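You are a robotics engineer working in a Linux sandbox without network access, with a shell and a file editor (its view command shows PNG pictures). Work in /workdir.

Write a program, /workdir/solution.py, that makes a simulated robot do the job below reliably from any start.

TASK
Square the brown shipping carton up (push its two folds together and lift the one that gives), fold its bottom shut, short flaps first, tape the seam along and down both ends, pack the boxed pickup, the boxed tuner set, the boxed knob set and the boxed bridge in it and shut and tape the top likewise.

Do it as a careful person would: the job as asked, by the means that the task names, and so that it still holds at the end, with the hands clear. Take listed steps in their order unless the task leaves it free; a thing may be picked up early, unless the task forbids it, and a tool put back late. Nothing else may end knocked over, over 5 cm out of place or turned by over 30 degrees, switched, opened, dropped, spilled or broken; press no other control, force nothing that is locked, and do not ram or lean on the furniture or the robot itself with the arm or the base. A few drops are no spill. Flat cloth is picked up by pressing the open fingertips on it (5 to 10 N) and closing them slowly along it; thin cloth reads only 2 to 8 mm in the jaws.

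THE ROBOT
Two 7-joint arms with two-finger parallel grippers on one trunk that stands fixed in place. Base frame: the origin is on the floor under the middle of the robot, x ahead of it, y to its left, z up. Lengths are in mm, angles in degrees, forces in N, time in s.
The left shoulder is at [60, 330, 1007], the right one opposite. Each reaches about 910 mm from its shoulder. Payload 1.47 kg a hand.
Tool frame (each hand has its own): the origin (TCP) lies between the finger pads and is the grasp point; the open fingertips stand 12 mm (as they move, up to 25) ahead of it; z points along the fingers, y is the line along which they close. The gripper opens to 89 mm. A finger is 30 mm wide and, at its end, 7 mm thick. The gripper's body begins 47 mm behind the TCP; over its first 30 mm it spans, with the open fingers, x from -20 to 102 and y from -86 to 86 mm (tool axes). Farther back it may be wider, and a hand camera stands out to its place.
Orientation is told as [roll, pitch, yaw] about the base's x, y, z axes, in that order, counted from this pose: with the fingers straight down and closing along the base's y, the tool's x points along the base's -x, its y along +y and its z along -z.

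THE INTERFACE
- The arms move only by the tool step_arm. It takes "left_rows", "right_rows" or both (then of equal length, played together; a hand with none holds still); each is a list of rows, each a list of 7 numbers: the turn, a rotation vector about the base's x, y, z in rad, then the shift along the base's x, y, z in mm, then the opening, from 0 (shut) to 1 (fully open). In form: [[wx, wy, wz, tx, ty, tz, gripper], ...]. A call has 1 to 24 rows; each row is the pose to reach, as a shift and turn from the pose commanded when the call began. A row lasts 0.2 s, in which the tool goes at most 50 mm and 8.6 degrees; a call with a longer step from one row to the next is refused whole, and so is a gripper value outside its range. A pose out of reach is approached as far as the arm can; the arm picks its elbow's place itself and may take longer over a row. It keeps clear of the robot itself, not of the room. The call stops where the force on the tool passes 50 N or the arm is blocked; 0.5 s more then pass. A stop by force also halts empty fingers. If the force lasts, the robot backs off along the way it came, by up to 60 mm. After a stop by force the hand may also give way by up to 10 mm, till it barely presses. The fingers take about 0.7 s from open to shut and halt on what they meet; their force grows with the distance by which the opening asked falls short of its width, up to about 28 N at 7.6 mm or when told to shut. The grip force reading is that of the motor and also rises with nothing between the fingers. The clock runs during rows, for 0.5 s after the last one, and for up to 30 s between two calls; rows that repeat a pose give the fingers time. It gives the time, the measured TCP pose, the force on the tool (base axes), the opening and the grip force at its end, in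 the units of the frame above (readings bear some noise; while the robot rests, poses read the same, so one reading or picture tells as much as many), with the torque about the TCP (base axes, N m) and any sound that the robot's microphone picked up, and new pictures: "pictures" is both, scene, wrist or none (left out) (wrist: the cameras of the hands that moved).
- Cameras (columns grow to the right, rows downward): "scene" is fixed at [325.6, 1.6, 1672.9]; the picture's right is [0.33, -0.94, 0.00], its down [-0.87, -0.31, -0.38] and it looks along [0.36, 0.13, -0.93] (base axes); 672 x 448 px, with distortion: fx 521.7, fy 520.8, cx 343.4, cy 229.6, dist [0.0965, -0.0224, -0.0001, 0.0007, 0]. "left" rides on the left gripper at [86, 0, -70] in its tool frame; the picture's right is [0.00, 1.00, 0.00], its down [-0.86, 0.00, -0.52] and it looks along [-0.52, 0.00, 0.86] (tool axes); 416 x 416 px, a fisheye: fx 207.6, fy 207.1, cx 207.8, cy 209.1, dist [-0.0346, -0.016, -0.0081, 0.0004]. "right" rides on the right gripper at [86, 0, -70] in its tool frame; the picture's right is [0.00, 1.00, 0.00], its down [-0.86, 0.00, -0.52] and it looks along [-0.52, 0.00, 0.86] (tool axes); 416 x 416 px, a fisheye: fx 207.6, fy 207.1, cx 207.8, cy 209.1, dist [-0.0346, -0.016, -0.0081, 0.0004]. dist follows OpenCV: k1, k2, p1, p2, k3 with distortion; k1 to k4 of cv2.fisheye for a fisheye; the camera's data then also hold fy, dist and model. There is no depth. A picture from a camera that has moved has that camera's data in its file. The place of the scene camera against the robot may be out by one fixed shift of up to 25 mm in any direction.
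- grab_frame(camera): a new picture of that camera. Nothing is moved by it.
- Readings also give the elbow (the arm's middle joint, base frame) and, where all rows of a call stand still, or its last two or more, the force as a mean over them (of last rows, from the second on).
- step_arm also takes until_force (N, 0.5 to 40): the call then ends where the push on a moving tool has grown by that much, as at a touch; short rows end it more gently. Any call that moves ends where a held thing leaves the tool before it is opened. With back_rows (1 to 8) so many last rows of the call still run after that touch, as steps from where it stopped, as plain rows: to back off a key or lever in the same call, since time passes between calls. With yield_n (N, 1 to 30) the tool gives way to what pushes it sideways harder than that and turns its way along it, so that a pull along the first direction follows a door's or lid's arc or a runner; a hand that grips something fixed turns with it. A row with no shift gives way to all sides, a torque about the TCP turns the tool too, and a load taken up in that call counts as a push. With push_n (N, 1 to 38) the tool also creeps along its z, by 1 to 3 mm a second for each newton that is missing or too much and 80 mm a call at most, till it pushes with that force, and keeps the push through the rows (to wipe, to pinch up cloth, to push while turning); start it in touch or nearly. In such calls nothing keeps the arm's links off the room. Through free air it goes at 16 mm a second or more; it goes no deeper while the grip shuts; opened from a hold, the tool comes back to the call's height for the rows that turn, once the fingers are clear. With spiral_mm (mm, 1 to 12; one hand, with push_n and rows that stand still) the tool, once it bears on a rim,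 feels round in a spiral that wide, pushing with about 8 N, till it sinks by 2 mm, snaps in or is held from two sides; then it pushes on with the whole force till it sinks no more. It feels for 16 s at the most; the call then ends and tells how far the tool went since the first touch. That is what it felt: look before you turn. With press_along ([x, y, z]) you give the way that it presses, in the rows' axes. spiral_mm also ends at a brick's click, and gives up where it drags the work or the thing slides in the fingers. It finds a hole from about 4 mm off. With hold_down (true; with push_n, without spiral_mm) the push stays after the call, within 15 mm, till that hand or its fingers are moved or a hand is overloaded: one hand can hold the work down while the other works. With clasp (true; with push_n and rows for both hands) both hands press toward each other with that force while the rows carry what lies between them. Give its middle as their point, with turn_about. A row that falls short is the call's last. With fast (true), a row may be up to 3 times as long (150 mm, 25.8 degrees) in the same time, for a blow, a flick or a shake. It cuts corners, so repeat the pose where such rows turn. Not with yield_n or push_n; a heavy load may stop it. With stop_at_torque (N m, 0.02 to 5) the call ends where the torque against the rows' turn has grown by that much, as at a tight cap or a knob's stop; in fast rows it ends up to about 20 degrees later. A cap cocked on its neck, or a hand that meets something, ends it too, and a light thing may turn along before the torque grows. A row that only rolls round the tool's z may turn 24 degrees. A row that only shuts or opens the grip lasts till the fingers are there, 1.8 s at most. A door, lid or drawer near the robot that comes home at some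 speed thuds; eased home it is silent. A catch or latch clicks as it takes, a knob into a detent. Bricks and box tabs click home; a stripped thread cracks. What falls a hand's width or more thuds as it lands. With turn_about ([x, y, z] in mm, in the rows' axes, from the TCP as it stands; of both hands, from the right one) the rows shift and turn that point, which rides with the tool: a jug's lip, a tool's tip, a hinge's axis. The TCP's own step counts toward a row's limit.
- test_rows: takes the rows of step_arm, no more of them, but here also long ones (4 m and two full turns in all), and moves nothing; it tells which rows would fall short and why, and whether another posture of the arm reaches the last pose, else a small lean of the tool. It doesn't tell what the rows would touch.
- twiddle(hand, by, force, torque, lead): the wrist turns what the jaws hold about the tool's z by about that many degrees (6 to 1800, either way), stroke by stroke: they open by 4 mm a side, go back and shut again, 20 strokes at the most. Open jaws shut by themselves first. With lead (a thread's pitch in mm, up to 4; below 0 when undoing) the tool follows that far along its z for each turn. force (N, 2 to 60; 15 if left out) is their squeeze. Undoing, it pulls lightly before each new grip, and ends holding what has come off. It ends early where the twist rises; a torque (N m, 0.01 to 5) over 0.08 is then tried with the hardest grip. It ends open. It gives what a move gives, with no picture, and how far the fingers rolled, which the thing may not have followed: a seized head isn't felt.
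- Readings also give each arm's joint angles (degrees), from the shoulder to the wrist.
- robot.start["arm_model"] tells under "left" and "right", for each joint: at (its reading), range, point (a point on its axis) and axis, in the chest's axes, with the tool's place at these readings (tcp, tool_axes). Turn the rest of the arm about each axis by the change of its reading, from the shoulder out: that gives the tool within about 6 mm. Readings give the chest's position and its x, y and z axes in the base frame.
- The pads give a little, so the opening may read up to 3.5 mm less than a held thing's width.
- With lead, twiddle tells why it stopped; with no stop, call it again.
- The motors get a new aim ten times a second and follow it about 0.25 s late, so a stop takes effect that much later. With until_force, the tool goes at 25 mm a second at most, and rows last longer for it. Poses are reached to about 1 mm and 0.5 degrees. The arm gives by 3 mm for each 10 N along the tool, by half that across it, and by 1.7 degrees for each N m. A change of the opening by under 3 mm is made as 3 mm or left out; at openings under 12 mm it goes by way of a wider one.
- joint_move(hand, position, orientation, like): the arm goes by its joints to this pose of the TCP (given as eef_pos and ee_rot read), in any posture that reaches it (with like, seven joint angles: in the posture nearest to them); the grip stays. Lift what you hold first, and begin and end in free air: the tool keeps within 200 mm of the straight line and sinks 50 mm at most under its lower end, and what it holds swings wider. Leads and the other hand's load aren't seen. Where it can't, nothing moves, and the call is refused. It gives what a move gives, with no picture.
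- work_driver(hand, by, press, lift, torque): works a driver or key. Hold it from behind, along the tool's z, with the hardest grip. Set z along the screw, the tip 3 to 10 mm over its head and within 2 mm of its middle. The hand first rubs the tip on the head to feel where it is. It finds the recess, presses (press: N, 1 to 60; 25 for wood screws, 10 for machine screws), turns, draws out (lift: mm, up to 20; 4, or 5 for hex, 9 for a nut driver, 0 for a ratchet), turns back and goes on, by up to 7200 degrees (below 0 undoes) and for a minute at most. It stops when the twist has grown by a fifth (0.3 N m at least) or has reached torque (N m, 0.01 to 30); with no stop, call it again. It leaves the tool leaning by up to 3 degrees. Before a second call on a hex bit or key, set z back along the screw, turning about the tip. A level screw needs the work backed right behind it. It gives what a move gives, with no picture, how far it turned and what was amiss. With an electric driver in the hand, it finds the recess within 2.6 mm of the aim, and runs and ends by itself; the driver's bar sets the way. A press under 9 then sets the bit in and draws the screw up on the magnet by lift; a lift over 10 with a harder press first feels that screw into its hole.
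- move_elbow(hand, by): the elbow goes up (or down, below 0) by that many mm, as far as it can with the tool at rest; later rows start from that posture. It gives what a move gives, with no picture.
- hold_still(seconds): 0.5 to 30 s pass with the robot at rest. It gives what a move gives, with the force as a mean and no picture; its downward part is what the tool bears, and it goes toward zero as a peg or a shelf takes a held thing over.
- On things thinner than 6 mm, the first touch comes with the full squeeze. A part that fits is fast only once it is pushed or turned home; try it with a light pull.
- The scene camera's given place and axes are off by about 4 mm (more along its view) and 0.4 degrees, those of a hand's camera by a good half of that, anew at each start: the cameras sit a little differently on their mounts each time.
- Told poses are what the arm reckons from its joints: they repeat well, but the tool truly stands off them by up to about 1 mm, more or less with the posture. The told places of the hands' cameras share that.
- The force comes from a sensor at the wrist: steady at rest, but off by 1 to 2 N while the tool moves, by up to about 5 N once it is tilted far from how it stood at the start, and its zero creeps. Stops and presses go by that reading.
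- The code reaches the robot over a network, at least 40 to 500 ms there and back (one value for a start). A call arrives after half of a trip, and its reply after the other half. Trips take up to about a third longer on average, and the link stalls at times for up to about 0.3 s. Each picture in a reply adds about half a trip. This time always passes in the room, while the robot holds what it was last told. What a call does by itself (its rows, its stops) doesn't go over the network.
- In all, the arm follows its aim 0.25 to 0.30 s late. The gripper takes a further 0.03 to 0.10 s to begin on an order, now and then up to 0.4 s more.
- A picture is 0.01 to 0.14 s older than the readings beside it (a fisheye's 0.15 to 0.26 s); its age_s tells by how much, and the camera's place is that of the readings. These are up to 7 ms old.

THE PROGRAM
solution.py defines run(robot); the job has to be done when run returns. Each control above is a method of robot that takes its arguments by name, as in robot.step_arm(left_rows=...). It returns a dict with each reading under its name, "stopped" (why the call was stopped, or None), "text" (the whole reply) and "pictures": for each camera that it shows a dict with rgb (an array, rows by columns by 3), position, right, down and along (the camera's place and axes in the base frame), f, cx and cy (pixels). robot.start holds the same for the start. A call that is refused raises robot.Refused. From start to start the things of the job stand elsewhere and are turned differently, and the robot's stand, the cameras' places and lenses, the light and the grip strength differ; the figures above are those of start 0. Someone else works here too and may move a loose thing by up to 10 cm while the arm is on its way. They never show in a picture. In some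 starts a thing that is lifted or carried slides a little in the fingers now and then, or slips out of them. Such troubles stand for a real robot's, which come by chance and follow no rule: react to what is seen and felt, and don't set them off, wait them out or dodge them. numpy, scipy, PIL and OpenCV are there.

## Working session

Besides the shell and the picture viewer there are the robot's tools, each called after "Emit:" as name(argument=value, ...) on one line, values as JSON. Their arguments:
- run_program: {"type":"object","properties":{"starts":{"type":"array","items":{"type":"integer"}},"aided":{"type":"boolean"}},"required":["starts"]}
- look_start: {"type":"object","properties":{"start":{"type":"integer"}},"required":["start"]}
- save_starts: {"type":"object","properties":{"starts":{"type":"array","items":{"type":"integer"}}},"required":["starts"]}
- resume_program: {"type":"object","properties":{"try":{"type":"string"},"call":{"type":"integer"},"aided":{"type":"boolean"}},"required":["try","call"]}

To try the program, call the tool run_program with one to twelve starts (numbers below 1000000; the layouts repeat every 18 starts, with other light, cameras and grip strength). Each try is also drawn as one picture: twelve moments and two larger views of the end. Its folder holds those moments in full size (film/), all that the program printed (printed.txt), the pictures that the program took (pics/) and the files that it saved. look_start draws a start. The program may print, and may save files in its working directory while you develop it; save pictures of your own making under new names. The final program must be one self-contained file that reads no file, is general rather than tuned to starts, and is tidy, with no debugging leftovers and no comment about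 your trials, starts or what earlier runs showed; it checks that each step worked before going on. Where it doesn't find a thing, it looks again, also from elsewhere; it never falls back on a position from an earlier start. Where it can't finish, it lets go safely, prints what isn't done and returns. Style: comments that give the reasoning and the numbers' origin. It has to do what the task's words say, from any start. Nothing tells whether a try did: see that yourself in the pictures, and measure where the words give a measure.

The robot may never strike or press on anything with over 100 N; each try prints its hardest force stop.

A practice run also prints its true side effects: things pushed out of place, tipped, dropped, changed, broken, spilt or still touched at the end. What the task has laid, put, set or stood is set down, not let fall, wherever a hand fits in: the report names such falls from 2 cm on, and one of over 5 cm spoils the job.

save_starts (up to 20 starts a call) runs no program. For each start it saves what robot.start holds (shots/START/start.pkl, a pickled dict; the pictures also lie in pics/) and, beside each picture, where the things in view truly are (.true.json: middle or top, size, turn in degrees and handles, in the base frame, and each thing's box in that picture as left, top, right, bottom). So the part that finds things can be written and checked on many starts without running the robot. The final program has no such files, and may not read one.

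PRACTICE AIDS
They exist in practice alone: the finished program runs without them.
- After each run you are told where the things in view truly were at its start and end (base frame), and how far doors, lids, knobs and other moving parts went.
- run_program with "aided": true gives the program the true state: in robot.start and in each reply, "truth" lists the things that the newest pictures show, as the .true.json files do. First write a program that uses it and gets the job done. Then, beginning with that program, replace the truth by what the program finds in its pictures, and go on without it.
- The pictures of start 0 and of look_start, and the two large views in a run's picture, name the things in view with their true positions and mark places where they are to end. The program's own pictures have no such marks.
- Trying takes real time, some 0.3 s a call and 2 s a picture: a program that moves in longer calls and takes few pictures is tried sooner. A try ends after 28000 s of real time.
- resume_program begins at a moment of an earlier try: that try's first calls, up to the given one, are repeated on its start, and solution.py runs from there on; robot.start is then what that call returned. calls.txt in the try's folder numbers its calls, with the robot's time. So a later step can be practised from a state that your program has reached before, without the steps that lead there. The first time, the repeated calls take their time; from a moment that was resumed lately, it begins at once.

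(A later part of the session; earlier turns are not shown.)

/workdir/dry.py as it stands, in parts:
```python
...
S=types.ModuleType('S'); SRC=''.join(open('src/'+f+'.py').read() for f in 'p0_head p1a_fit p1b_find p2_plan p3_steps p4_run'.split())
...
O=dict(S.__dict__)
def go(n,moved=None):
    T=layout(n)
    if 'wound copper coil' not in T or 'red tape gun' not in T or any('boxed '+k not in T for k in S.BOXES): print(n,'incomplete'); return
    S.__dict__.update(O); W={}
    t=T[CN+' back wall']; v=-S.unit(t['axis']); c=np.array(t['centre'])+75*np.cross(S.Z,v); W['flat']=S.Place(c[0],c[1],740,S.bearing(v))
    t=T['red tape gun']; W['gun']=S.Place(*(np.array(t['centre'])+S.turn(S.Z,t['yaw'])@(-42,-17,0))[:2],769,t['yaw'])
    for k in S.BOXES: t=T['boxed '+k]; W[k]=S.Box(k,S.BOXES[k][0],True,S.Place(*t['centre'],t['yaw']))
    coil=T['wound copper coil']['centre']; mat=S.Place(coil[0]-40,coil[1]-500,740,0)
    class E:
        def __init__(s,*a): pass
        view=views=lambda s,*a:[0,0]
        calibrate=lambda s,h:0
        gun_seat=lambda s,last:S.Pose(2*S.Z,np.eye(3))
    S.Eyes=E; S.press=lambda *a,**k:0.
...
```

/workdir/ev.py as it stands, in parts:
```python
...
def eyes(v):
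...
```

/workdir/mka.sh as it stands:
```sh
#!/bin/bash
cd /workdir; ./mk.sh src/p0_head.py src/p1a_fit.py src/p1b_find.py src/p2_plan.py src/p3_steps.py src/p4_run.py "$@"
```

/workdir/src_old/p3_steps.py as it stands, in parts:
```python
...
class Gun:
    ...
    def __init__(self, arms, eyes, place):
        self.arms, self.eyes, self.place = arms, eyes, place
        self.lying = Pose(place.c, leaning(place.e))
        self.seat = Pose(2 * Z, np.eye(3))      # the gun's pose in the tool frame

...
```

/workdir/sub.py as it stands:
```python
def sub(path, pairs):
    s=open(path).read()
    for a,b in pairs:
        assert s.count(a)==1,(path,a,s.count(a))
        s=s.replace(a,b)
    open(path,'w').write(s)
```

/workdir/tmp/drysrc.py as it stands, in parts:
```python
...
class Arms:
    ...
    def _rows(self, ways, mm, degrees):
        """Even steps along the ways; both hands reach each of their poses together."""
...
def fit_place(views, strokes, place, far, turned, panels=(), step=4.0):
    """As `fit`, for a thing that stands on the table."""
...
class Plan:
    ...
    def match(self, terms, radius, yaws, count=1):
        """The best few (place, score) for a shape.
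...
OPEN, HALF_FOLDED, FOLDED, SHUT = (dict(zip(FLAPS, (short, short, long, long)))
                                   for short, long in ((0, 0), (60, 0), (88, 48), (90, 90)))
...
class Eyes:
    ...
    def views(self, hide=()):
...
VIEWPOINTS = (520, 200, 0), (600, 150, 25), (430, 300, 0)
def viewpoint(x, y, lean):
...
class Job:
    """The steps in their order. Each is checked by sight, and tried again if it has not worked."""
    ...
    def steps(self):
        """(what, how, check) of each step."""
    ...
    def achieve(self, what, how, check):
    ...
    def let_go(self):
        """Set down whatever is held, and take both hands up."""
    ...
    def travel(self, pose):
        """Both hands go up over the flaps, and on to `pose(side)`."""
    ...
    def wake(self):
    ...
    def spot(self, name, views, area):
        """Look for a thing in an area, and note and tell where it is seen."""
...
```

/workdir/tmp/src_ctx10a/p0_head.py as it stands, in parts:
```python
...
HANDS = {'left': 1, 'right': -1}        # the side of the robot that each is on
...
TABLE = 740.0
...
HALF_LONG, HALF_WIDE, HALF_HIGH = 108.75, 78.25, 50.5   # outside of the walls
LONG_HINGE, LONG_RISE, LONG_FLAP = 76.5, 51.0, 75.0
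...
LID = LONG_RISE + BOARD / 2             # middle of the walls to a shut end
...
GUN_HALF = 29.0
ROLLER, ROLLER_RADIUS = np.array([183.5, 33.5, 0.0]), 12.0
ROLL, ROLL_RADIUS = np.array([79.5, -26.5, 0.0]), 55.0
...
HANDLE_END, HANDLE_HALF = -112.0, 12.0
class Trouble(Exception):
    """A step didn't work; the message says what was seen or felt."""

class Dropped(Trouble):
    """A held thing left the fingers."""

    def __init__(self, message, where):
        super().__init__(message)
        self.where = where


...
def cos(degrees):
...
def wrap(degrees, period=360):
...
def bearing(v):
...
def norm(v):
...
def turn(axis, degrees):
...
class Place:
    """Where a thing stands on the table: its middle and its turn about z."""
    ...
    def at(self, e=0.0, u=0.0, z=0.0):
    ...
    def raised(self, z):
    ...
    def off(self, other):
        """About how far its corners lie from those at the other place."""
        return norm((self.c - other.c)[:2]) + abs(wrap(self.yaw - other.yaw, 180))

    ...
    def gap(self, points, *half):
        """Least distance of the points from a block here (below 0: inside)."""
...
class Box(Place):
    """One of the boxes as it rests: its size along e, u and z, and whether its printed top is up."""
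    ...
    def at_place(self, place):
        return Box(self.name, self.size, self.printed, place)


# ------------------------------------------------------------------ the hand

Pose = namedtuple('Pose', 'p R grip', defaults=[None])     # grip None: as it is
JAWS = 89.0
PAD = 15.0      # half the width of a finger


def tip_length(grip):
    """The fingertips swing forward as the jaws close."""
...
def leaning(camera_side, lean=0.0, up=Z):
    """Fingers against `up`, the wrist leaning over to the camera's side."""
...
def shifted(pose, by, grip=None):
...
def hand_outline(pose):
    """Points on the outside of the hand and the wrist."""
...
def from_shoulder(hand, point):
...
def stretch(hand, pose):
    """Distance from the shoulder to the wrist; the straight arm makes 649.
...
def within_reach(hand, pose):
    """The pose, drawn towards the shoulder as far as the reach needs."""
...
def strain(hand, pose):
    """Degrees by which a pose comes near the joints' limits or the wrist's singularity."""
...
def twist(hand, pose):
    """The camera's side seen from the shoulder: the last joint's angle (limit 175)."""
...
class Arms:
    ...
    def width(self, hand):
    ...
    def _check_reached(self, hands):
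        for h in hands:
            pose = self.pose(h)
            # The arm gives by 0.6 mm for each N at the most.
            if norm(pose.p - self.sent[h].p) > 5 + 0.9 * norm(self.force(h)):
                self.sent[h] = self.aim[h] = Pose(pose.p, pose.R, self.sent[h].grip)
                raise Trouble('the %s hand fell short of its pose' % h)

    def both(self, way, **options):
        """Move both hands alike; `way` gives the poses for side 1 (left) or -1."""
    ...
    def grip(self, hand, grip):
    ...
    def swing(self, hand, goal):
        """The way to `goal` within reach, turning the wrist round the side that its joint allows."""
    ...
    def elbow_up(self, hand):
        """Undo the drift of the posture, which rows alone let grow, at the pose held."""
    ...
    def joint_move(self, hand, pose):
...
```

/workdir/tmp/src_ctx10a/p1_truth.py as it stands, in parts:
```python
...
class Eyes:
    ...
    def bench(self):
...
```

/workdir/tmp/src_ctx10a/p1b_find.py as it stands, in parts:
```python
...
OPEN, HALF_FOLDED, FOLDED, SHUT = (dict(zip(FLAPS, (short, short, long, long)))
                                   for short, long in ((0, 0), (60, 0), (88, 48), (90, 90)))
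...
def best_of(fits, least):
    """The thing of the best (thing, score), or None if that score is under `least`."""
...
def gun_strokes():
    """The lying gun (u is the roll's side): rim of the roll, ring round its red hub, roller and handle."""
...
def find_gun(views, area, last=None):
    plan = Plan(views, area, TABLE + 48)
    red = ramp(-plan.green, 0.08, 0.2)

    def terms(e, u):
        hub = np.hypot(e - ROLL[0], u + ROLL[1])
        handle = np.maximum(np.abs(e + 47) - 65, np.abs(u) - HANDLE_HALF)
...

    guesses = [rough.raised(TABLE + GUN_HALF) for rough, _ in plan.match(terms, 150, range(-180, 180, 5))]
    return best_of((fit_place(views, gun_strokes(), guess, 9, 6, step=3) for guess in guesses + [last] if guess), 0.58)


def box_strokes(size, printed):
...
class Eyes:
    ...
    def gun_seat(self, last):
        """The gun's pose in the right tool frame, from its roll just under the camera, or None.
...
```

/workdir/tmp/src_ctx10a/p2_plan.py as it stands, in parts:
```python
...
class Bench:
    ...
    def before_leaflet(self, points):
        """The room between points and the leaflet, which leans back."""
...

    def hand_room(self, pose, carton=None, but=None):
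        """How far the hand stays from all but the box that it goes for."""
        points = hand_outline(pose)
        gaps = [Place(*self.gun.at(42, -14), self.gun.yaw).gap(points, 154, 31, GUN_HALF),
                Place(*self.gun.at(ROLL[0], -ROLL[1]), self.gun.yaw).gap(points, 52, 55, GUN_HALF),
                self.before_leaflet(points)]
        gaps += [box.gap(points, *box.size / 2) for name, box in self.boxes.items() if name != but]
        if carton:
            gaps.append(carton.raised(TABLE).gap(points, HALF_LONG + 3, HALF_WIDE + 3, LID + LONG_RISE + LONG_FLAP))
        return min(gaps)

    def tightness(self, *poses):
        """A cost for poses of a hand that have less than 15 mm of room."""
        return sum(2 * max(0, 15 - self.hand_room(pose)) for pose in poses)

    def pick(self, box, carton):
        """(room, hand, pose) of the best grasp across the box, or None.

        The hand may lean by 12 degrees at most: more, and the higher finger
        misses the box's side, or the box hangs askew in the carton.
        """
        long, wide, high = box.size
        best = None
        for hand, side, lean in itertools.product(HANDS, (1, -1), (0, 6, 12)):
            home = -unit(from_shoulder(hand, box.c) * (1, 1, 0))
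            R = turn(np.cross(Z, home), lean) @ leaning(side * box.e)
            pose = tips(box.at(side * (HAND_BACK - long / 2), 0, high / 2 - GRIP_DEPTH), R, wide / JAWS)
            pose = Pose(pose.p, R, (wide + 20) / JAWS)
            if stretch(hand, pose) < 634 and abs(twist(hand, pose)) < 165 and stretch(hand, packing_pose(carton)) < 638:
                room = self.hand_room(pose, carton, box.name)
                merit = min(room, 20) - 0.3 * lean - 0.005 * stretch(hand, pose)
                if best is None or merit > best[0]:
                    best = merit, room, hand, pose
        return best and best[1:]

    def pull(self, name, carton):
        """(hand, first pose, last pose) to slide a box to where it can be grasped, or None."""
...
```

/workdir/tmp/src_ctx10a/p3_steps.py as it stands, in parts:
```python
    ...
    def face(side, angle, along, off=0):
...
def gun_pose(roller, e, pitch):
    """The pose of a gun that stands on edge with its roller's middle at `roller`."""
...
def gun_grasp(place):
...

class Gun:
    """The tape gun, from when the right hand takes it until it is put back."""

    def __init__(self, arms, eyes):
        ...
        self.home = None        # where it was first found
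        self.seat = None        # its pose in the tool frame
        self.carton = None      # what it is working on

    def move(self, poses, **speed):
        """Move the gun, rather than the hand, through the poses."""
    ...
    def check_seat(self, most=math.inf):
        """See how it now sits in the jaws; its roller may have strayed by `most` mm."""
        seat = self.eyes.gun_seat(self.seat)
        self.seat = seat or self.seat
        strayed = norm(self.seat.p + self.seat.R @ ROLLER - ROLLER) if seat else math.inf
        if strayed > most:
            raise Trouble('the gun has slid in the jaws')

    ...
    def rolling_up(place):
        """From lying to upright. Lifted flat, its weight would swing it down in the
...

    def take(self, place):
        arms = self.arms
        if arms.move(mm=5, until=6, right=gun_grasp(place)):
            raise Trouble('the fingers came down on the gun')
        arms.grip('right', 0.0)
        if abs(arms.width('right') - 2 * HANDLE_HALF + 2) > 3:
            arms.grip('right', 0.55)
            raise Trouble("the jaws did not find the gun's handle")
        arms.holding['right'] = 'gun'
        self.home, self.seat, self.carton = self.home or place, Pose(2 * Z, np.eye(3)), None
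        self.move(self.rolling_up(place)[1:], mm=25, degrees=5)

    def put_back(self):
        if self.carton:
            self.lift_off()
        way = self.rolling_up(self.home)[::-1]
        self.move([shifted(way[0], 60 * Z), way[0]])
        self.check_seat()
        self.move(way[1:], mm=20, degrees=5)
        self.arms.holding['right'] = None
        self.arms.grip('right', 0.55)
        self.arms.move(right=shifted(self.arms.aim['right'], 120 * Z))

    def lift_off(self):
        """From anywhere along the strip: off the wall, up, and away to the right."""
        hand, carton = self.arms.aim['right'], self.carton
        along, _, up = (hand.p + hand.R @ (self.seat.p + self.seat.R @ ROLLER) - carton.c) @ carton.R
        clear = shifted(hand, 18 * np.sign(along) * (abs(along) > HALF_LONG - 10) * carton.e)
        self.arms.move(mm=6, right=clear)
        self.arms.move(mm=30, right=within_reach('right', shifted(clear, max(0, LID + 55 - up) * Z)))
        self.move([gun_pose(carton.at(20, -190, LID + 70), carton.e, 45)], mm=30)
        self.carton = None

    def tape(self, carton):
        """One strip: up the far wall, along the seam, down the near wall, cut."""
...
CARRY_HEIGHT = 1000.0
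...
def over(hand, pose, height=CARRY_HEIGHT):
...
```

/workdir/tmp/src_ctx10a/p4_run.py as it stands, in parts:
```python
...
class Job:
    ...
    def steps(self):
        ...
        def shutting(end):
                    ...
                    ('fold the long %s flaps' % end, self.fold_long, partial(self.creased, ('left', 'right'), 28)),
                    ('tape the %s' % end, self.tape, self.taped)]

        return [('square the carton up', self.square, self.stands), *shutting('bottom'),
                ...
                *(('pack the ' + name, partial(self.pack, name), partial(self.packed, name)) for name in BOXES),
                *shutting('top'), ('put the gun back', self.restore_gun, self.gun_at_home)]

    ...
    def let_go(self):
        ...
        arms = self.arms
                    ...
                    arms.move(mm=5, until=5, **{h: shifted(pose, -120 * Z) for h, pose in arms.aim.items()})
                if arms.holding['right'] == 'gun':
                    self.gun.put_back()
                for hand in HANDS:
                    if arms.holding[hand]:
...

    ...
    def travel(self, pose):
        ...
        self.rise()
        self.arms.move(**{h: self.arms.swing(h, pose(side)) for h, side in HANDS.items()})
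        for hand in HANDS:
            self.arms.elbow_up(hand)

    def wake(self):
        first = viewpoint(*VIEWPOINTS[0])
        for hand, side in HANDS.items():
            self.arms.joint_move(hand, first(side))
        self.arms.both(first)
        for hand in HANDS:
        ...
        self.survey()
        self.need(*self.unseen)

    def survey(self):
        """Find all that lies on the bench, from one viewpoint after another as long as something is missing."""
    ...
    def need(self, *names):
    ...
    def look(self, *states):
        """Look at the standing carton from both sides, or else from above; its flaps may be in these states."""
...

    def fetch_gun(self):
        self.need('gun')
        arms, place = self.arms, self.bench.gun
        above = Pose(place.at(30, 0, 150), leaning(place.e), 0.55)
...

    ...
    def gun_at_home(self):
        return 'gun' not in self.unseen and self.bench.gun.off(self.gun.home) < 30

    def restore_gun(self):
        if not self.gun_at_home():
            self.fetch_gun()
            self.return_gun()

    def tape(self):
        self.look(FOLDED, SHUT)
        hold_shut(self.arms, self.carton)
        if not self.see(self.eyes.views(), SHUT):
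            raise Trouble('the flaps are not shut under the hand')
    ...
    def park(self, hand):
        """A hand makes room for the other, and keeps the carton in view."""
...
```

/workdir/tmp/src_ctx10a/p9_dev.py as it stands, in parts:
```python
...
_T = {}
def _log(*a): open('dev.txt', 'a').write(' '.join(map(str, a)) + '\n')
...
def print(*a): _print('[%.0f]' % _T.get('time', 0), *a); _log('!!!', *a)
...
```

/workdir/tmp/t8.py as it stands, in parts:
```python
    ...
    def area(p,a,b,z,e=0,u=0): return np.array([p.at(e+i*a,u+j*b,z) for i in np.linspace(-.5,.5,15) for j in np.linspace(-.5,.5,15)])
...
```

```bash
cd /workdir && cp -r src tmp/src_ctx11a && cat > tmp/ed1.py <<'E'
from sub import sub
sub('src/p0_head.py',[
('''class Dropped(Trouble):''','''class FellShort(Trouble):
    """An arm didn't reach its pose, though nothing was in its way."""


class Dropped(Trouble):'''),
("raise Trouble('the %s hand fell short of its pose' % h)","raise FellShort('the %s hand fell short of its pose' % h)"),
('''        return Box(self.name, self.size, self.printed, place)
''','''        return Box(self.name, self.size, self.printed, place)


class Lying(Place):
    """The gun as it lies: e to its tip, u to its roll's side. `face` is 1 with the red hub up, else -1."""

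    def __init__(self, face, place):
        super().__init__(*place.c, place.yaw)
        self.face, self.u = face, face * self.u
        self.R = np.column_stack([self.e, self.u, Z])
'''),
('''        return norm((self.c - other.c)[:2]) + abs(wrap(self.yaw - other.yaw, 180))''',
 '''        return norm((self.c - other.c)[:2]) + abs(wrap(self.yaw - other.yaw, 180))'''),
])
sub('src/p1b_find.py',[
('''    guesses = [rough.raised(TABLE + GUN_HALF) for rough, _ in plan.match(terms, 150, range(-180, 180, 5))]
    return best_of((fit_place(views, gun_strokes(), guess, 9, 6, step=3) for guess in guesses + [last] if guess), 0.58)
''','''    guesses = [rough.raised(TABLE + GUN_HALF) for rough, _ in plan.match(terms, 150, range(-180, 180, 5))]
    found = best_of((fit_place(views, gun_strokes(), Place(*guess.c, guess.yaw), 9, 6, step=3) for guess in guesses + [last] if guess), 0.58)
    return found and Lying(1, found)
'''),
])
sub('src/p2_plan.py',[
('''    def hand_room(self, pose, carton=None, but=None):
        """How far the hand stays from all but the box that it goes for."""
        points = hand_outline(pose)
        gaps = [Place(*self.gun.at(42, -14), self.gun.yaw).gap(points, 154, 31, GUN_HALF),
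                Place(*self.gun.at(ROLL[0], -ROLL[1]), self.gun.yaw).gap(points, 52, 55, GUN_HALF),
                self.before_leaflet(points)]
        gaps += [box.gap(points, *box.size / 2) for name, box in self.boxes.items() if name != but]
        if carton:
            gaps.append(carton.raised(TABLE).gap(points, HALF_LONG + 3, HALF_WIDE + 3, LID + LONG_RISE + LONG_FLAP))
        return min(gaps)
''','''    def hand_room(self, pose, carton=None, but=None):
        """How far the hand stays from all but the box, or the gun's handle, that it goes for."""
        points = hand_outline(pose)
        gaps = [Place(*self.gun.at(ROLL[0], -ROLL[1]), self.gun.yaw).gap(points, 52, 55, GUN_HALF),
                self.before_leaflet(points)]
        gaps += [box.gap(points, *box.size / 2) for name, box in self.boxes.items() if name != but]
        if but != 'gun':
            gaps.append(Place(*self.gun.at(42, -14), self.gun.yaw).gap(points, 154, 31, GUN_HALF))
        if carton:
            gaps.append(carton.gap(points, HALF_LONG + 3, HALF_WIDE + 3, LONG_RISE + LONG_FLAP))
        return min(gaps)

    def gun_is_ready(self, carton):
        """Whether the gun lies so that the right hand can roll it up for work."""
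        gun = self.gun
        return (gun.face > 0 and abs(wrap(gun.yaw)) < 30 and (carton.c - gun.c) @ carton.u > HALF_WIDE + 100
                and stretch('right', gun_grasp(gun)) < 590)

    def gun_place(self):
        """Where to lay a gun that isn't ready: by the table's right edge, where the wrist is free either way round."""
        return Place(np.clip(self.front + 150, 430, 480), self.area[0][1] + 90, TABLE, 15)

    def pick_gun(self, carton):
        """The best grasp on the end of the gun's handle, or None. From the carton's left, the gun can't be brought round."""
        gun, grasps = self.gun, []
        end = gun.at(HANDLE_END + 22, 0, 3 * gun.face - 4)      # upside down, the handle lies lower
        for camera, lean, way in itertools.product((1, -1), (0, 12, 24, 36), range(0, 360, 45)):
            R = turn(turn(Z, way) @ gun.e, lean) @ leaning(camera * gun.e)
            lowest = hand_outline(Pose(end, R, 0.6))[:9, 2].min()
            pose = Pose(end - R[:, 2] * max(0, TABLE + 3 - lowest) / cos(lean), R, 0.6)
            if stretch('right', pose) < 630 and abs(twist('right', pose)) < 150:
                room = min(self.hand_room(pose, carton, 'gun'), hand_outline(pose)[18:, 2].min() - TABLE)
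                if room > 4:
                    grasps.append((min(room, 20) - 0.2 * lean - strain('right', pose) + 3 * (camera == gun.face), pose))
        return best_of([grasp[::-1] for grasp in grasps if (end - carton.c) @ carton.u < 0], -math.inf)
'''),
])
sub('src/p3_steps.py',[
('''class Gun:
''','''# Held by the end of its handle, the gun swings down in the jaws till it hangs 33 degrees from the
# vertical, its tip 286 mm from the grip. To lay it down, the hand goes through these places (back
# from where the tip is to lie, height), which draw the tip along: pushed at that slope it would jam.
HANG_HEIGHT = 340
RAMP = (30, 290), (125, 252), (170, 225), (215, 185), (258, 120), (282, 50)


class Gun:
'''),
('''        self.seat = None        # its pose in the tool frame
''','''        self.seat = None        # its pose in the tool frame; None while it hangs loosely
        self.side = 1           # 1 if its tip is on the side of the hand's camera, else -1
'''),
('''        seat = self.eyes.gun_seat(self.seat)
        self.seat = seat or self.seat
        strayed = norm(self.seat.p + self.seat.R @ ROLLER - ROLLER) if seat else math.inf
        if strayed > most:
''','''        self.seat = self.eyes.gun_seat(self.seat)
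        if not self.seat or norm(self.seat.p + self.seat.R @ ROLLER - ROLLER) > most:
'''),
('''    def take(self, place):
        arms = self.arms
        if arms.move(mm=5, until=6, right=gun_grasp(place)):
            raise Trouble('the fingers came down on the gun')
        arms.grip('right', 0.0)
        if abs(arms.width('right') - 2 * HANDLE_HALF + 2) > 3:
            arms.grip('right', 0.55)
            raise Trouble("the jaws did not find the gun's handle")
        arms.holding['right'] = 'gun'
        self.home, self.seat, self.carton = self.home or place, Pose(2 * Z, np.eye(3)), None
        self.move(self.rolling_up(place)[1:], mm=25, degrees=5)

    def put_back(self):
        if self.carton:
            self.lift_off()
        way = self.rolling_up(self.home)[::-1]
        self.move([shifted(way[0], 60 * Z), way[0]])
        self.check_seat()
        self.move(way[1:], mm=20, degrees=5)
        self.arms.holding['right'] = None
        self.arms.grip('right', 0.55)
        self.arms.move(right=shifted(self.arms.aim['right'], 120 * Z))

    def lift_off(self):
        """From anywhere along the strip: off the wall, up, and away to the right."""
        hand, carton = self.arms.aim['right'], self.carton
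        along, _, up = (hand.p + hand.R @ (self.seat.p + self.seat.R @ ROLLER) - carton.c) @ carton.R
        clear = shifted(hand, 18 * np.sign(along) * (abs(along) > HALF_LONG - 10) * carton.e)
        self.arms.move(mm=6, right=clear)
        self.arms.move(mm=30, right=within_reach('right', shifted(clear, max(0, LID + 55 - up) * Z)))
        self.move([gun_pose(carton.at(20, -190, LID + 70), carton.e, 45)], mm=30)
        self.carton = None
''','''    def grasp(self, pose, place):
        arms = self.arms
        if arms.move(mm=5, until=6, right=pose):
            raise Trouble('the fingers came down on the gun')
        arms.grip('right', 0.0)
        if not -5 < arms.width('right') - 2 * HANDLE_HALF < 9:      # a leaning hand reads more
            arms.grip('right', pose.grip)
            raise Trouble("the jaws did not find the gun's handle")
        arms.holding['right'] = 'gun'
        self.seat, self.side, self.carton = None, np.sign(pose.R[:, 0] @ place.e), None

    def release(self):
        self.arms.holding['right'] = None
        self.arms.grip('right', 0.55)
        self.arms.move(right=shifted(self.arms.aim['right'], 120 * Z))

    def take(self, place):
        self.grasp(gun_grasp(place), place)
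        self.home, self.seat = self.home or place, Pose(2 * Z, np.eye(3))
        self.move(self.rolling_up(place)[1:], mm=25, degrees=5)

    def put_back(self):
        if self.carton:
            self.lift_off()
        way = self.rolling_up(self.home)[::-1]
        self.move([shifted(way[0], 60 * Z), way[0]])
        self.check_seat()
        self.move(way[1:], mm=20, degrees=5)
        self.release()

    def lift_off(self):
        """From anywhere along the strip: off the wall, up, and away to the right."""
        hand, carton = self.arms.aim['right'], self.carton
        roller = self.seat.p + self.seat.R @ ROLLER if self.seat else ROLLER + 60 * X
        along, _, up = (hand.p + hand.R @ roller - carton.c) @ carton.R
        clear = shifted(hand, 18 * np.sign(along) * (abs(along) > HALF_LONG - 10) * carton.e)
        self.arms.move(mm=6, right=clear)
        self.arms.move(mm=30, right=within_reach('right', shifted(clear, max(0, LID + 55 - up) * Z)))
        self.arms.move(mm=30, right=gun_pose(carton.at(20, -190, LID + 70), carton.e, 45))
        self.carton = None

    def lay_down(self, place, flip=False):
        """Let it hang from the jaws, turn it, and lay it at `place`; with `flip`, on its other face."""
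        arms = self.arms

        def hanging(tip, back, height, lean):
            return Pose(tip.at(-back, 0, height), leaning(self.side * tip.e, -self.side * lean))

        def bring_to(pose):
            # It is only turned when it is there, which keeps its tip away from the carton.
            heading = twist('right', arms.aim['right']) + bearing(from_shoulder('right', pose.p))
            for goal in (Pose(pose.p, leaning(turn(Z, heading) @ X)), pose):
                arms.move(mm=30, degrees=6, right=arms.swing('right', goal))
            arms.elbow_up('right')

        if self.carton:
            self.lift_off()
        p, (x, _, z) = arms.aim['right'].p, arms.aim['right'].R.T
        rise, upright = max(0, TABLE + HANG_HEIGHT - p[2]), leaning((x + x[2] / (1 - z[2]) * (z - Z)) * (1, 1, 0))
        arms.move(mm=20, degrees=5, right=[within_reach('right', Pose(p + k * rise * Z, upright)) for k in (0.5, 0.75, 1)])
        if flip:
            # Leaning by 75 degrees, the hand takes it through the vertical. The table
            # then bears the tip while the hand comes upright again.
            tip = Place(*place.at(40, 30), 75)
            self.side = -self.side
            bring_to(hanging(tip, 60, HANG_HEIGHT, 0))
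            arms.move(mm=20, degrees=5, right=[hanging(tip, 30, HANG_HEIGHT - 10, 75)]
                      + [hanging(tip, *stop, lean) for stop, lean in zip(RAMP, (75, 75, 70, 55, 0))]
                      + [hanging(tip, 130, HANG_HEIGHT, 0)])
        tip = Place(*place.at(ROLLER[0] + ROLLER_RADIUS), place.yaw)
        bring_to(hanging(tip, 100, HANG_HEIGHT, 0))
        arms.move(mm=20, degrees=5, right=[hanging(tip, *stop, lean) for stop, lean in zip(RAMP, (25, 25, 20, 10, 0, 0))])
        arms.move(mm=5, until=10, right=hanging(tip, 285, GUN_HALF, 0))
        self.release()
'''),
])
sub('src/p4_run.py',[
('''                if arms.holding['right'] == 'gun':
                    self.gun.put_back()
''','''                if arms.holding['right'] == 'gun':
                    self.gun.put_back() if self.gun.seat else self.gun.lay_down(self.bench.gun_place())
'''),
('''        self.arms.move(**{h: self.arms.swing(h, pose(side)) for h, side in HANDS.items()})
        for hand in HANDS:
            self.arms.elbow_up(hand)
''','''        try:
            self.arms.move(**{h: self.arms.swing(h, pose(side)) for h, side in HANDS.items()})
        except FellShort:       # a joint is at its limit, and only another posture gets there
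            for hand, side in HANDS.items():
                self.arms.joint_move(hand, pose(side))
            self.arms.both(pose)
        for hand in HANDS:
            self.arms.elbow_up(hand)
'''),
('''    def fetch_gun(self):
        self.need('gun')
''','''    def ready_gun(self):
        """A gun that has fallen is first laid as the hand needs it."""
        for _ in range(3):
            self.need('gun')
            if self.bench.gun_is_ready(self.carton):
                return
            arms, place, grasp = self.arms, self.bench.gun, self.bench.pick_gun(self.carton)
            if not grasp:
                break
            self.rise()
            self.park('left')
            arms.move(right=arms.swing('right', over('right', grasp, max(CARRY_HEIGHT, arms.aim['right'].p[2]))))
            arms.elbow_up('right')
            arms.move(mm=25, right=[shifted(grasp, -k * grasp.R[:, 2]) for k in (90, 50)])
            self.gun.grasp(grasp, place)
            self.gun.lay_down(self.bench.gun_place(), flip=place.face < 0)
            self.survey()
        raise Trouble('the gun lies where the hand cannot take it')

    def fetch_gun(self):
'''),
('''        return 'gun' not in self.unseen and self.bench.gun.off(self.gun.home) < 30
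''','''        gun, home = self.bench.gun, self.gun.home
        return 'gun' not in self.unseen and max(norm(gun.at(*corner) - home.at(*corner)) for corner in ((-100, 0), (100, 80))) < 30
'''),
('''        if not self.gun_at_home():
            self.fetch_gun()
''','''        if not self.gun_at_home():
            self.ready_gun()
            self.fetch_gun()
'''),
('''    def tape(self):
        self.look(FOLDED, SHUT)
''','''    def tape(self):
        self.ready_gun()
        self.look(FOLDED, SHUT)
'''),
('''                    ('tape the %s' % end, self.tape, self.taped)]
''','''                    ('tape the %s' % end, self.tape, self.taped),
                    ('put the gun back', self.restore_gun, self.gun_at_home)]
'''),
('''                *shutting('top'), ('put the gun back', self.restore_gun, self.gun_at_home)]''','''                *shutting('top')]'''),
])
E
./py tmp/ed1.py && ./mka.sh && ./py dry.py 9
```

```text
built
#### start 9Traceback (most recent call last):
  File "/workdir/dry.py", line 105, in <module>
    for n in map(int,sys.argv[1:]): go(n)
                                    ~~^^^
  File "/workdir/dry.py", line 101, in go
    S.run(r)
    ~~~~~^^^
  File "tmp/drysrc.py", line 2077, in run
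    job.achieve(*to_do[0])
    ~~~~~~~~~~~^^^^^^^^^^^
  File "tmp/drysrc.py", line 1740, in achieve
    attempt(how)
    ~~~~~~~^^^^^
  File "tmp/drysrc.py", line 1732, in attempt
    return action()
  File "tmp/drysrc.py", line 1967, in tape
    self.ready_gun()
    ~~~~~~~~~~~~~~^^
  File "tmp/drysrc.py", line 1927, in ready_gun
    if self.bench.gun_is_ready(self.carton):
       ~~~~~~~~~~~~~~~~~~~~~~~^^^^^^^^^^^^^
  File "tmp/drysrc.py", line 1009, in gun_is_ready
    return (gun.face > 0 and abs(wrap(gun.yaw)) < 30 and (carton.c - gun.c) @ carton.u > HALF_WIDE + 100
            ^^^^^^^^
AttributeError: 'Place' object has no attribute 'face'
```

```bash
cd /workdir && cat > tmp/ed2.py <<'E'
from sub import sub
sub('src/p3_steps.py',[
('''        def hanging(tip, back, height, lean):
            return Pose(tip.at(-back, 0, height), leaning(self.side * tip.e, -self.side * lean))
''','''        def hanging(tip, back, height, lean):
            side = -self.side if flip else self.side
            return Pose(tip.at(-back, 0, height), leaning(side * tip.e, -side * lean))
'''),
('''            self.side = -self.side
            bring_to''','''            bring_to'''),
('''                      + [hanging(tip, 130, HANG_HEIGHT, 0)])
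''','''                      + [hanging(tip, 130, HANG_HEIGHT, 0)])
            self.side, flip = -self.side, False
'''),
])
sub('dry.py',[
("W['gun']=S.Place(*(np.array(t['centre'])+S.turn(S.Z,t['yaw'])@(-42,-17,0))[:2],769,t['yaw'])","W['gun']=S.Lying(1,S.Place(*(np.array(t['centre'])+S.turn(S.Z,t['yaw'])@(-42,-17,0))[:2],769,t['yaw']))"),
("def go(n,moved=None):","def go(n,moved=None,drops=()):"),
("    S.Job=J\n","""    S.Job=J; drops=list(drops)
    class G(O['Gun']):
        def lift_off(s):
            super().lift_off()
            if drops:
                d=drops.pop(0); print('    drop',d)
                if d=='slid': s.seat=None; raise S.Trouble('slid')
                W['gun']=S.Lying(d[0],S.Place(d[1],d[2],769,d[3])); s.arms.holding['right']=None; raise S.Dropped('dropped',W['gun'].c)
        def lay_down(s,place,flip=False):
            print('    lay_down',place,flip,s.side); super().lay_down(place,flip); W['gun']=S.Lying(1,place.raised(769))
        def put_back(s): super().put_back(); W['gun']=s.home
    S.Gun=G
"""),
])
E
./py tmp/ed2.py && cat > tmp/t41.py <<'E'
import dry,sys,numpy as np
rng=np.random.default_rng(int(sys.argv[1]))
for n in map(int,sys.argv[2:]):
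    def d(): return 'slid' if rng.random()<.2 else (int(rng.choice([1,-1])),round(rng.uniform(450,760)),round(rng.uniform(-380,-200)),round(rng.uniform(-180,180)))
    dry.go(n,drops=[d() for _ in range(2)])
E
./py tmp/t41.py 0 9 6 3 5 2>&1 | cut -c1-200
```

```text
#### start 9
    drop (-1, 463, -377, 113)
Trying to tape the bottom: dropped.
    lay_down (480, -355) turned 15 True -1.0
    drop (1, 638, -249, 16)
Trying to tape the top: dropped.
    site (490, 40) turned -6 time 552 calls 262
    ! grasp_box:1621 l stretch 637
#### start 6
    flat (532, -124) turned -4 -> (432, -104) turned 1
    drop (1, 451, -226, -168)
Trying to tape the bottom: dropped.
    lay_down (480, -405) turned 15 False -1.0
    drop (-1, 504, -225, 15)
Trying to tape the top: dropped.
    lay_down (480, -405) turned 15 True 1.0
    site (480, -20) turned -12 time 617 calls 294
    ! tape:1576 r 4 j4 0 2 [17, -31, 38, 177, 153, 72, -25]
    ! tape:1580 r 5 j4 0 3 [16, -47, 40, 176, 149, 67, -7]
    ! fold_short_flaps:1322 l 5 j4 0 6 [30, -60, 22, 176, -15, 24, 48]
    ! fold_short_flaps:1330 l 4 j4 0 7 [25, -52, 16, 177, -23, 9, 53]
    ! tape:1570 r 4 j4 0 1 [21, -38, 37, 177, 153, 68, -20]
    ! tape:1574 r 4 j4 0 1 [20, -36, 38, 177, 154, 69, -22]
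    ! lift_off:1476 r 6 j4 0 9 [9, -53, 10, 175, 112, 71, 13]
#### start 3
    drop (1, 459, -358, 61)
Trying to tape the bottom: dropped.
    lay_down (430, -305) turned 15 False 1.0
    shift (410, 110) turned 0 (500, 70) turned -6
    drop (1, 641, -311, 179)
Trying to tape the top: dropped.
    lay_down (430, -305) turned 15 False -1.0
    site (410, 110) turned 0 time 597 calls 286
    ! bring_to:1491 r 5 j7 0 6 [-13, -3, 19, 101, 1, 81, 170]
    ! lay_down:1510 r 5 j7 0 8 [-13, -4, 19, 106, 2, 73, 170]
#### start 5
    drop (1, 652, -256, -40)
Trying to tape the bottom: dropped.
    lay_down (480, -455) turned 15 False 1.0
    pull tuner set left [-75. 130.   0.]
    pull knob set right [-15.  26.   0.]
    drop slid
Trying to tape the top: slid.
    lay_down (480, -455) turned 15 False 1.0
    site (550, -50) turned -6 time 578 calls 283
```

```bash
cd /workdir && cat > tmp/ed3.py <<'E'
from sub import sub
sub('src/p2_plan.py',[
("""                and stretch('right', gun_grasp(gun)) < 590)""","""                and norm(from_shoulder('right', gun.c)[:2]) < 615)"""),
('''        """Where to lay a gun that isn't ready: by the table's right edge, where the wrist is free either way round."""
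        return Place(np.clip(self.front + 150, 430, 480), self.area[0][1] + 90, TABLE, 15)''',
'''        """Where to lay a gun that isn't ready: by the table's right edge, out of the carton's way."""
        return Place(np.clip(self.front + 150, 430, 480), self.area[0][1] + 95, TABLE, 5)'''),
])
sub('src/p3_steps.py',[
('''        tip = Place(*place.at(ROLLER[0] + ROLLER_RADIUS), place.yaw)
''','''        # With the camera away from the tip, the wrist doesn't turn all the way.
        place = Place(*place.c, place.yaw + 30 * (self.side < 0))
        tip = Place(*place.at(ROLLER[0] + ROLLER_RADIUS), place.yaw)
'''),
("self.home, self.seat = self.home or place, Pose(2 * Z, np.eye(3))","self.seat = Pose(2 * Z, np.eye(3))"),
])
sub('src/p4_run.py',[
('''        self.need(*self.unseen)
''','''        self.need(*self.unseen)
        self.gun.home = self.bench.gun
'''),
])
sub('dry.py',[("W['gun']=S.Lying(1,place.raised(769))","W['gun']=S.Lying(1,S.Place(*place.c[:2],769,place.yaw+30*(s.side<0)))")])
E
./py tmp/ed3.py && ./py tmp/t41.py 1 0 3 14 7 11 2>&1 | cut -c1-200; python3 - <<'E'
import json
for l in open('/workdir/runs/038_start13/views.jsonl'): last=l if 'red tape gun' in l else last
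print([t for t in json.loads(last)['truth'] if 'gun' in t['name']])
for l in open('/workdir/runs/046_start6/views.jsonl'): last=l if 'red tape gun' in l else last
print([t for t in json.loads(last)['truth'] if 'gun' in t['name']])
E
```

```text
#### start 0
    flat (615, 45) turned 0 -> (545, 35) turned 0
    drop (-1, 495, -209, -68)
Trying to tape the bottom: dropped.
    lay_down (480, -250) turned 5 True -1.0
    pull tuner set left [-15.  26.   0.]
    pull bridge right [-56. -21.   0.]
    drop (-1, 707, -306, 18)
Trying to tape the top: dropped.
    lay_down (480, -250) turned 5 True 1.0
    lay_down (480, -250) turned 5 False 1.0
    site (550, 60) turned -6 time 670 calls 321
#### start 3
    drop slid
Trying to tape the bottom: slid.
    lay_down (430, -300) turned 5 False 1.0
    shift (410, 110) turned 0 (500, 70) turned -6
    drop (-1, 552, -238, -71)
Trying to tape the top: dropped.
    lay_down (430, -300) turned 5 True -1.0
    site (410, 110) turned 0 time 597 calls 282
#### start 14
    flat (495, 108) turned -23 -> (495, 108) turned -3
    drop (-1, 492, -307, -107)
Trying to tape the bottom: dropped.
    lay_down (480, -250) turned 5 True -1.0
    drop (1, 537, -293, 173)
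Trying to tape the top: dropped.
    lay_down (480, -250) turned 5 False -1.0
    lay_down (480, -250) turned 5 False 1.0
    site (450, 100) turned -6 time 650 calls 310
    ! grasp_box:1623 l stretch 637
#### start 7
    flat (548, -151) turned -29 -> (538, -151) turned -19
    drop (-1, 675, -283, -80)
Trying to tape the bottom: dropped.
    lay_down (480, -400) turned 5 True -1.0
    pull tuner set left [-10.  59.   0.]
    drop slid
Trying to tape the top: slid.
    lay_down (480, -400) turned 5 False 1.0
    site (500, 40) turned -6 time 606 calls 288
#### start 11
    flat (562, -106) turned 7 -> (472, -76) turned 2
    drop (1, 486, -268, 100)
Trying to tape the bottom: dropped.
    lay_down (480, -400) turned 5 False 1.0
    pull knob set right [-23.  19.   0.]
    drop (-1, 734, -373, 10)
Trying to tape the top: dropped.
    lay_down (480, -400) turned 5 True 1.0
    lay_down (480, -400) turned 5 False 1.0
    site (500, -20) turned -12 time 639 calls 311Traceback (most recent call last):
  File "<stdin>", line 2, in <module>
NameError: name 'last' is not defined. Did you mean: 'list'?
```

```bash
cd /workdir && python3 - <<'E'
import json
for r in ('038_start13','046_start6'):
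    L=[l for l in open(f'/workdir/runs/{r}/views.jsonl') if 'red tape gun' in l]
    for l in L[:1]+L[-1:]: print([t for t in json.loads(l)['truth'] if 'gun' in t['name']])
E
```

```text
[{'name': 'red tape gun', 'centre': [545.0, -301.0, 769.0], 'size': [307.0, 125.0, 58.0], 'yaw': -1.0, 'tilt': 0, 'foot_top_z': [740.0, 798.0], 'handles': [[451.0, -316.0, 769.0]]}]
[{'name': 'red tape gun', 'centre': [727.0, -367.0, 768.0], 'size': [307.0, 125.0, 58.0], 'yaw': 7.0, 'tilt': 177, 'foot_top_z': [730.0, 805.0], 'handles': [[632.0, -362.0, 763.0]]}]
[{'name': 'red tape gun', 'centre': [518.0, -377.0, 769.0], 'size': [307.0, 125.0, 58.0], 'yaw': 5.0, 'tilt': 0, 'foot_top_z': [740.0, 798.0], 'handles': [[426.0, -403.0, 769.0]]}]
[{'name': 'red tape gun', 'centre': [709.0, -271.0, 769.0], 'size': [307.0, 125.0, 58.0], 'yaw': -156.0, 'tilt': 0, 'foot_top_z': [740.0, 798.0], 'handles': [[788.0, -218.0, 769.0]]}]
```

```bash
cd /workdir && cat > src/x3.py <<'E'


def _gun_truth():
    t = _T['red tape gun']; d = np.subtract(t['centre'], t['handles'][0]); face = 1 if t['tilt'] < 90 else -1
    yaw = bearing(d) - face * 10.3
    return t, Lying(face, Place(*(np.array(t['handles'][0]) + 52 * (turn(Z, yaw) @ X))[:2], 769, yaw))
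_fg = find_gun
def find_gun(views, area, last=None):
    r = _fg(views, area, last)
    t, g = _gun_truth()
    _log('   TRUE gun', g, 'face', g.face, 'tilt', t['tilt'], 'z', t['centre'][2], t['handles'][0][2])
    if 15 < t['tilt'] < 165 or t['centre'][2] < 750: return None
    return g

def run(robot):
    job = Job(robot); arms = job.arms
    job.wake()
    job.achieve(*job.steps()[0])
    rng = np.random.default_rng(int(job.bench.gun.c[0] * 10))
    def pics():
        _T.pop('red tape gun', None)
        for point in VIEWPOINTS[:2]:
            job.travel(viewpoint(*point)); v = job.eyes.views()
        if 'red tape gun' not in _T:
            robot.grab_frame(camera='scene'); raise Trouble('gun lost')
        job.unseen = set() if job.spot('gun', v, job.bench.area) else {'gun'}
    for k in range(4):
        _log('== cycle', k)
        try:
            job.look(OPEN); job.park('left'); job.fetch_gun()
            c = job.carton; top = LID
            way = [gun_pose(c.at(150, -120, top + 10), c.e, 75), gun_pose(c.at(140, -20, top), c.e, 95)] if k % 2 else \
                  [gun_pose(c.at(20, -190, LID + 70), c.e, 45), shifted(job.gun.rolling_up(job.gun.home)[-1], 60 * Z)]
            if k % 2 == 0: job.gun.move(way[:1]); way = way[1:]
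            rows = arms._rows({'right': way}, 30, 6); n = int(rng.integers(1, len(rows)))
            if k == 3:
                job.gun.move(way); job.gun.carton = c; job.gun.seat = None; _log('loose'); raise Trouble('loose test')
            _log('drop at row', n, 'of', len(rows), rows[n - 1]['right'].p.round())
            arms.move(right=[r['right']._replace(grip=0.0 if i < n else 0.33) for i, r in enumerate(rows + rows[-1:] * 5)])
            arms.holding['right'] = None; arms.grip('right', 0.6)
        except Trouble as t:
            print(t)
        job.let_go(); pics()
        try:
            job.look(OPEN); job.ready_gun(); pics()
        except Trouble as t:
            print('recovery:', t); job.let_go(); pics()
            try: job.ready_gun()
            except Trouble as t: print('recovery 2:', t); return
E
./mka.sh src/p9_dev.py src/x3.py
```

```text
built
```

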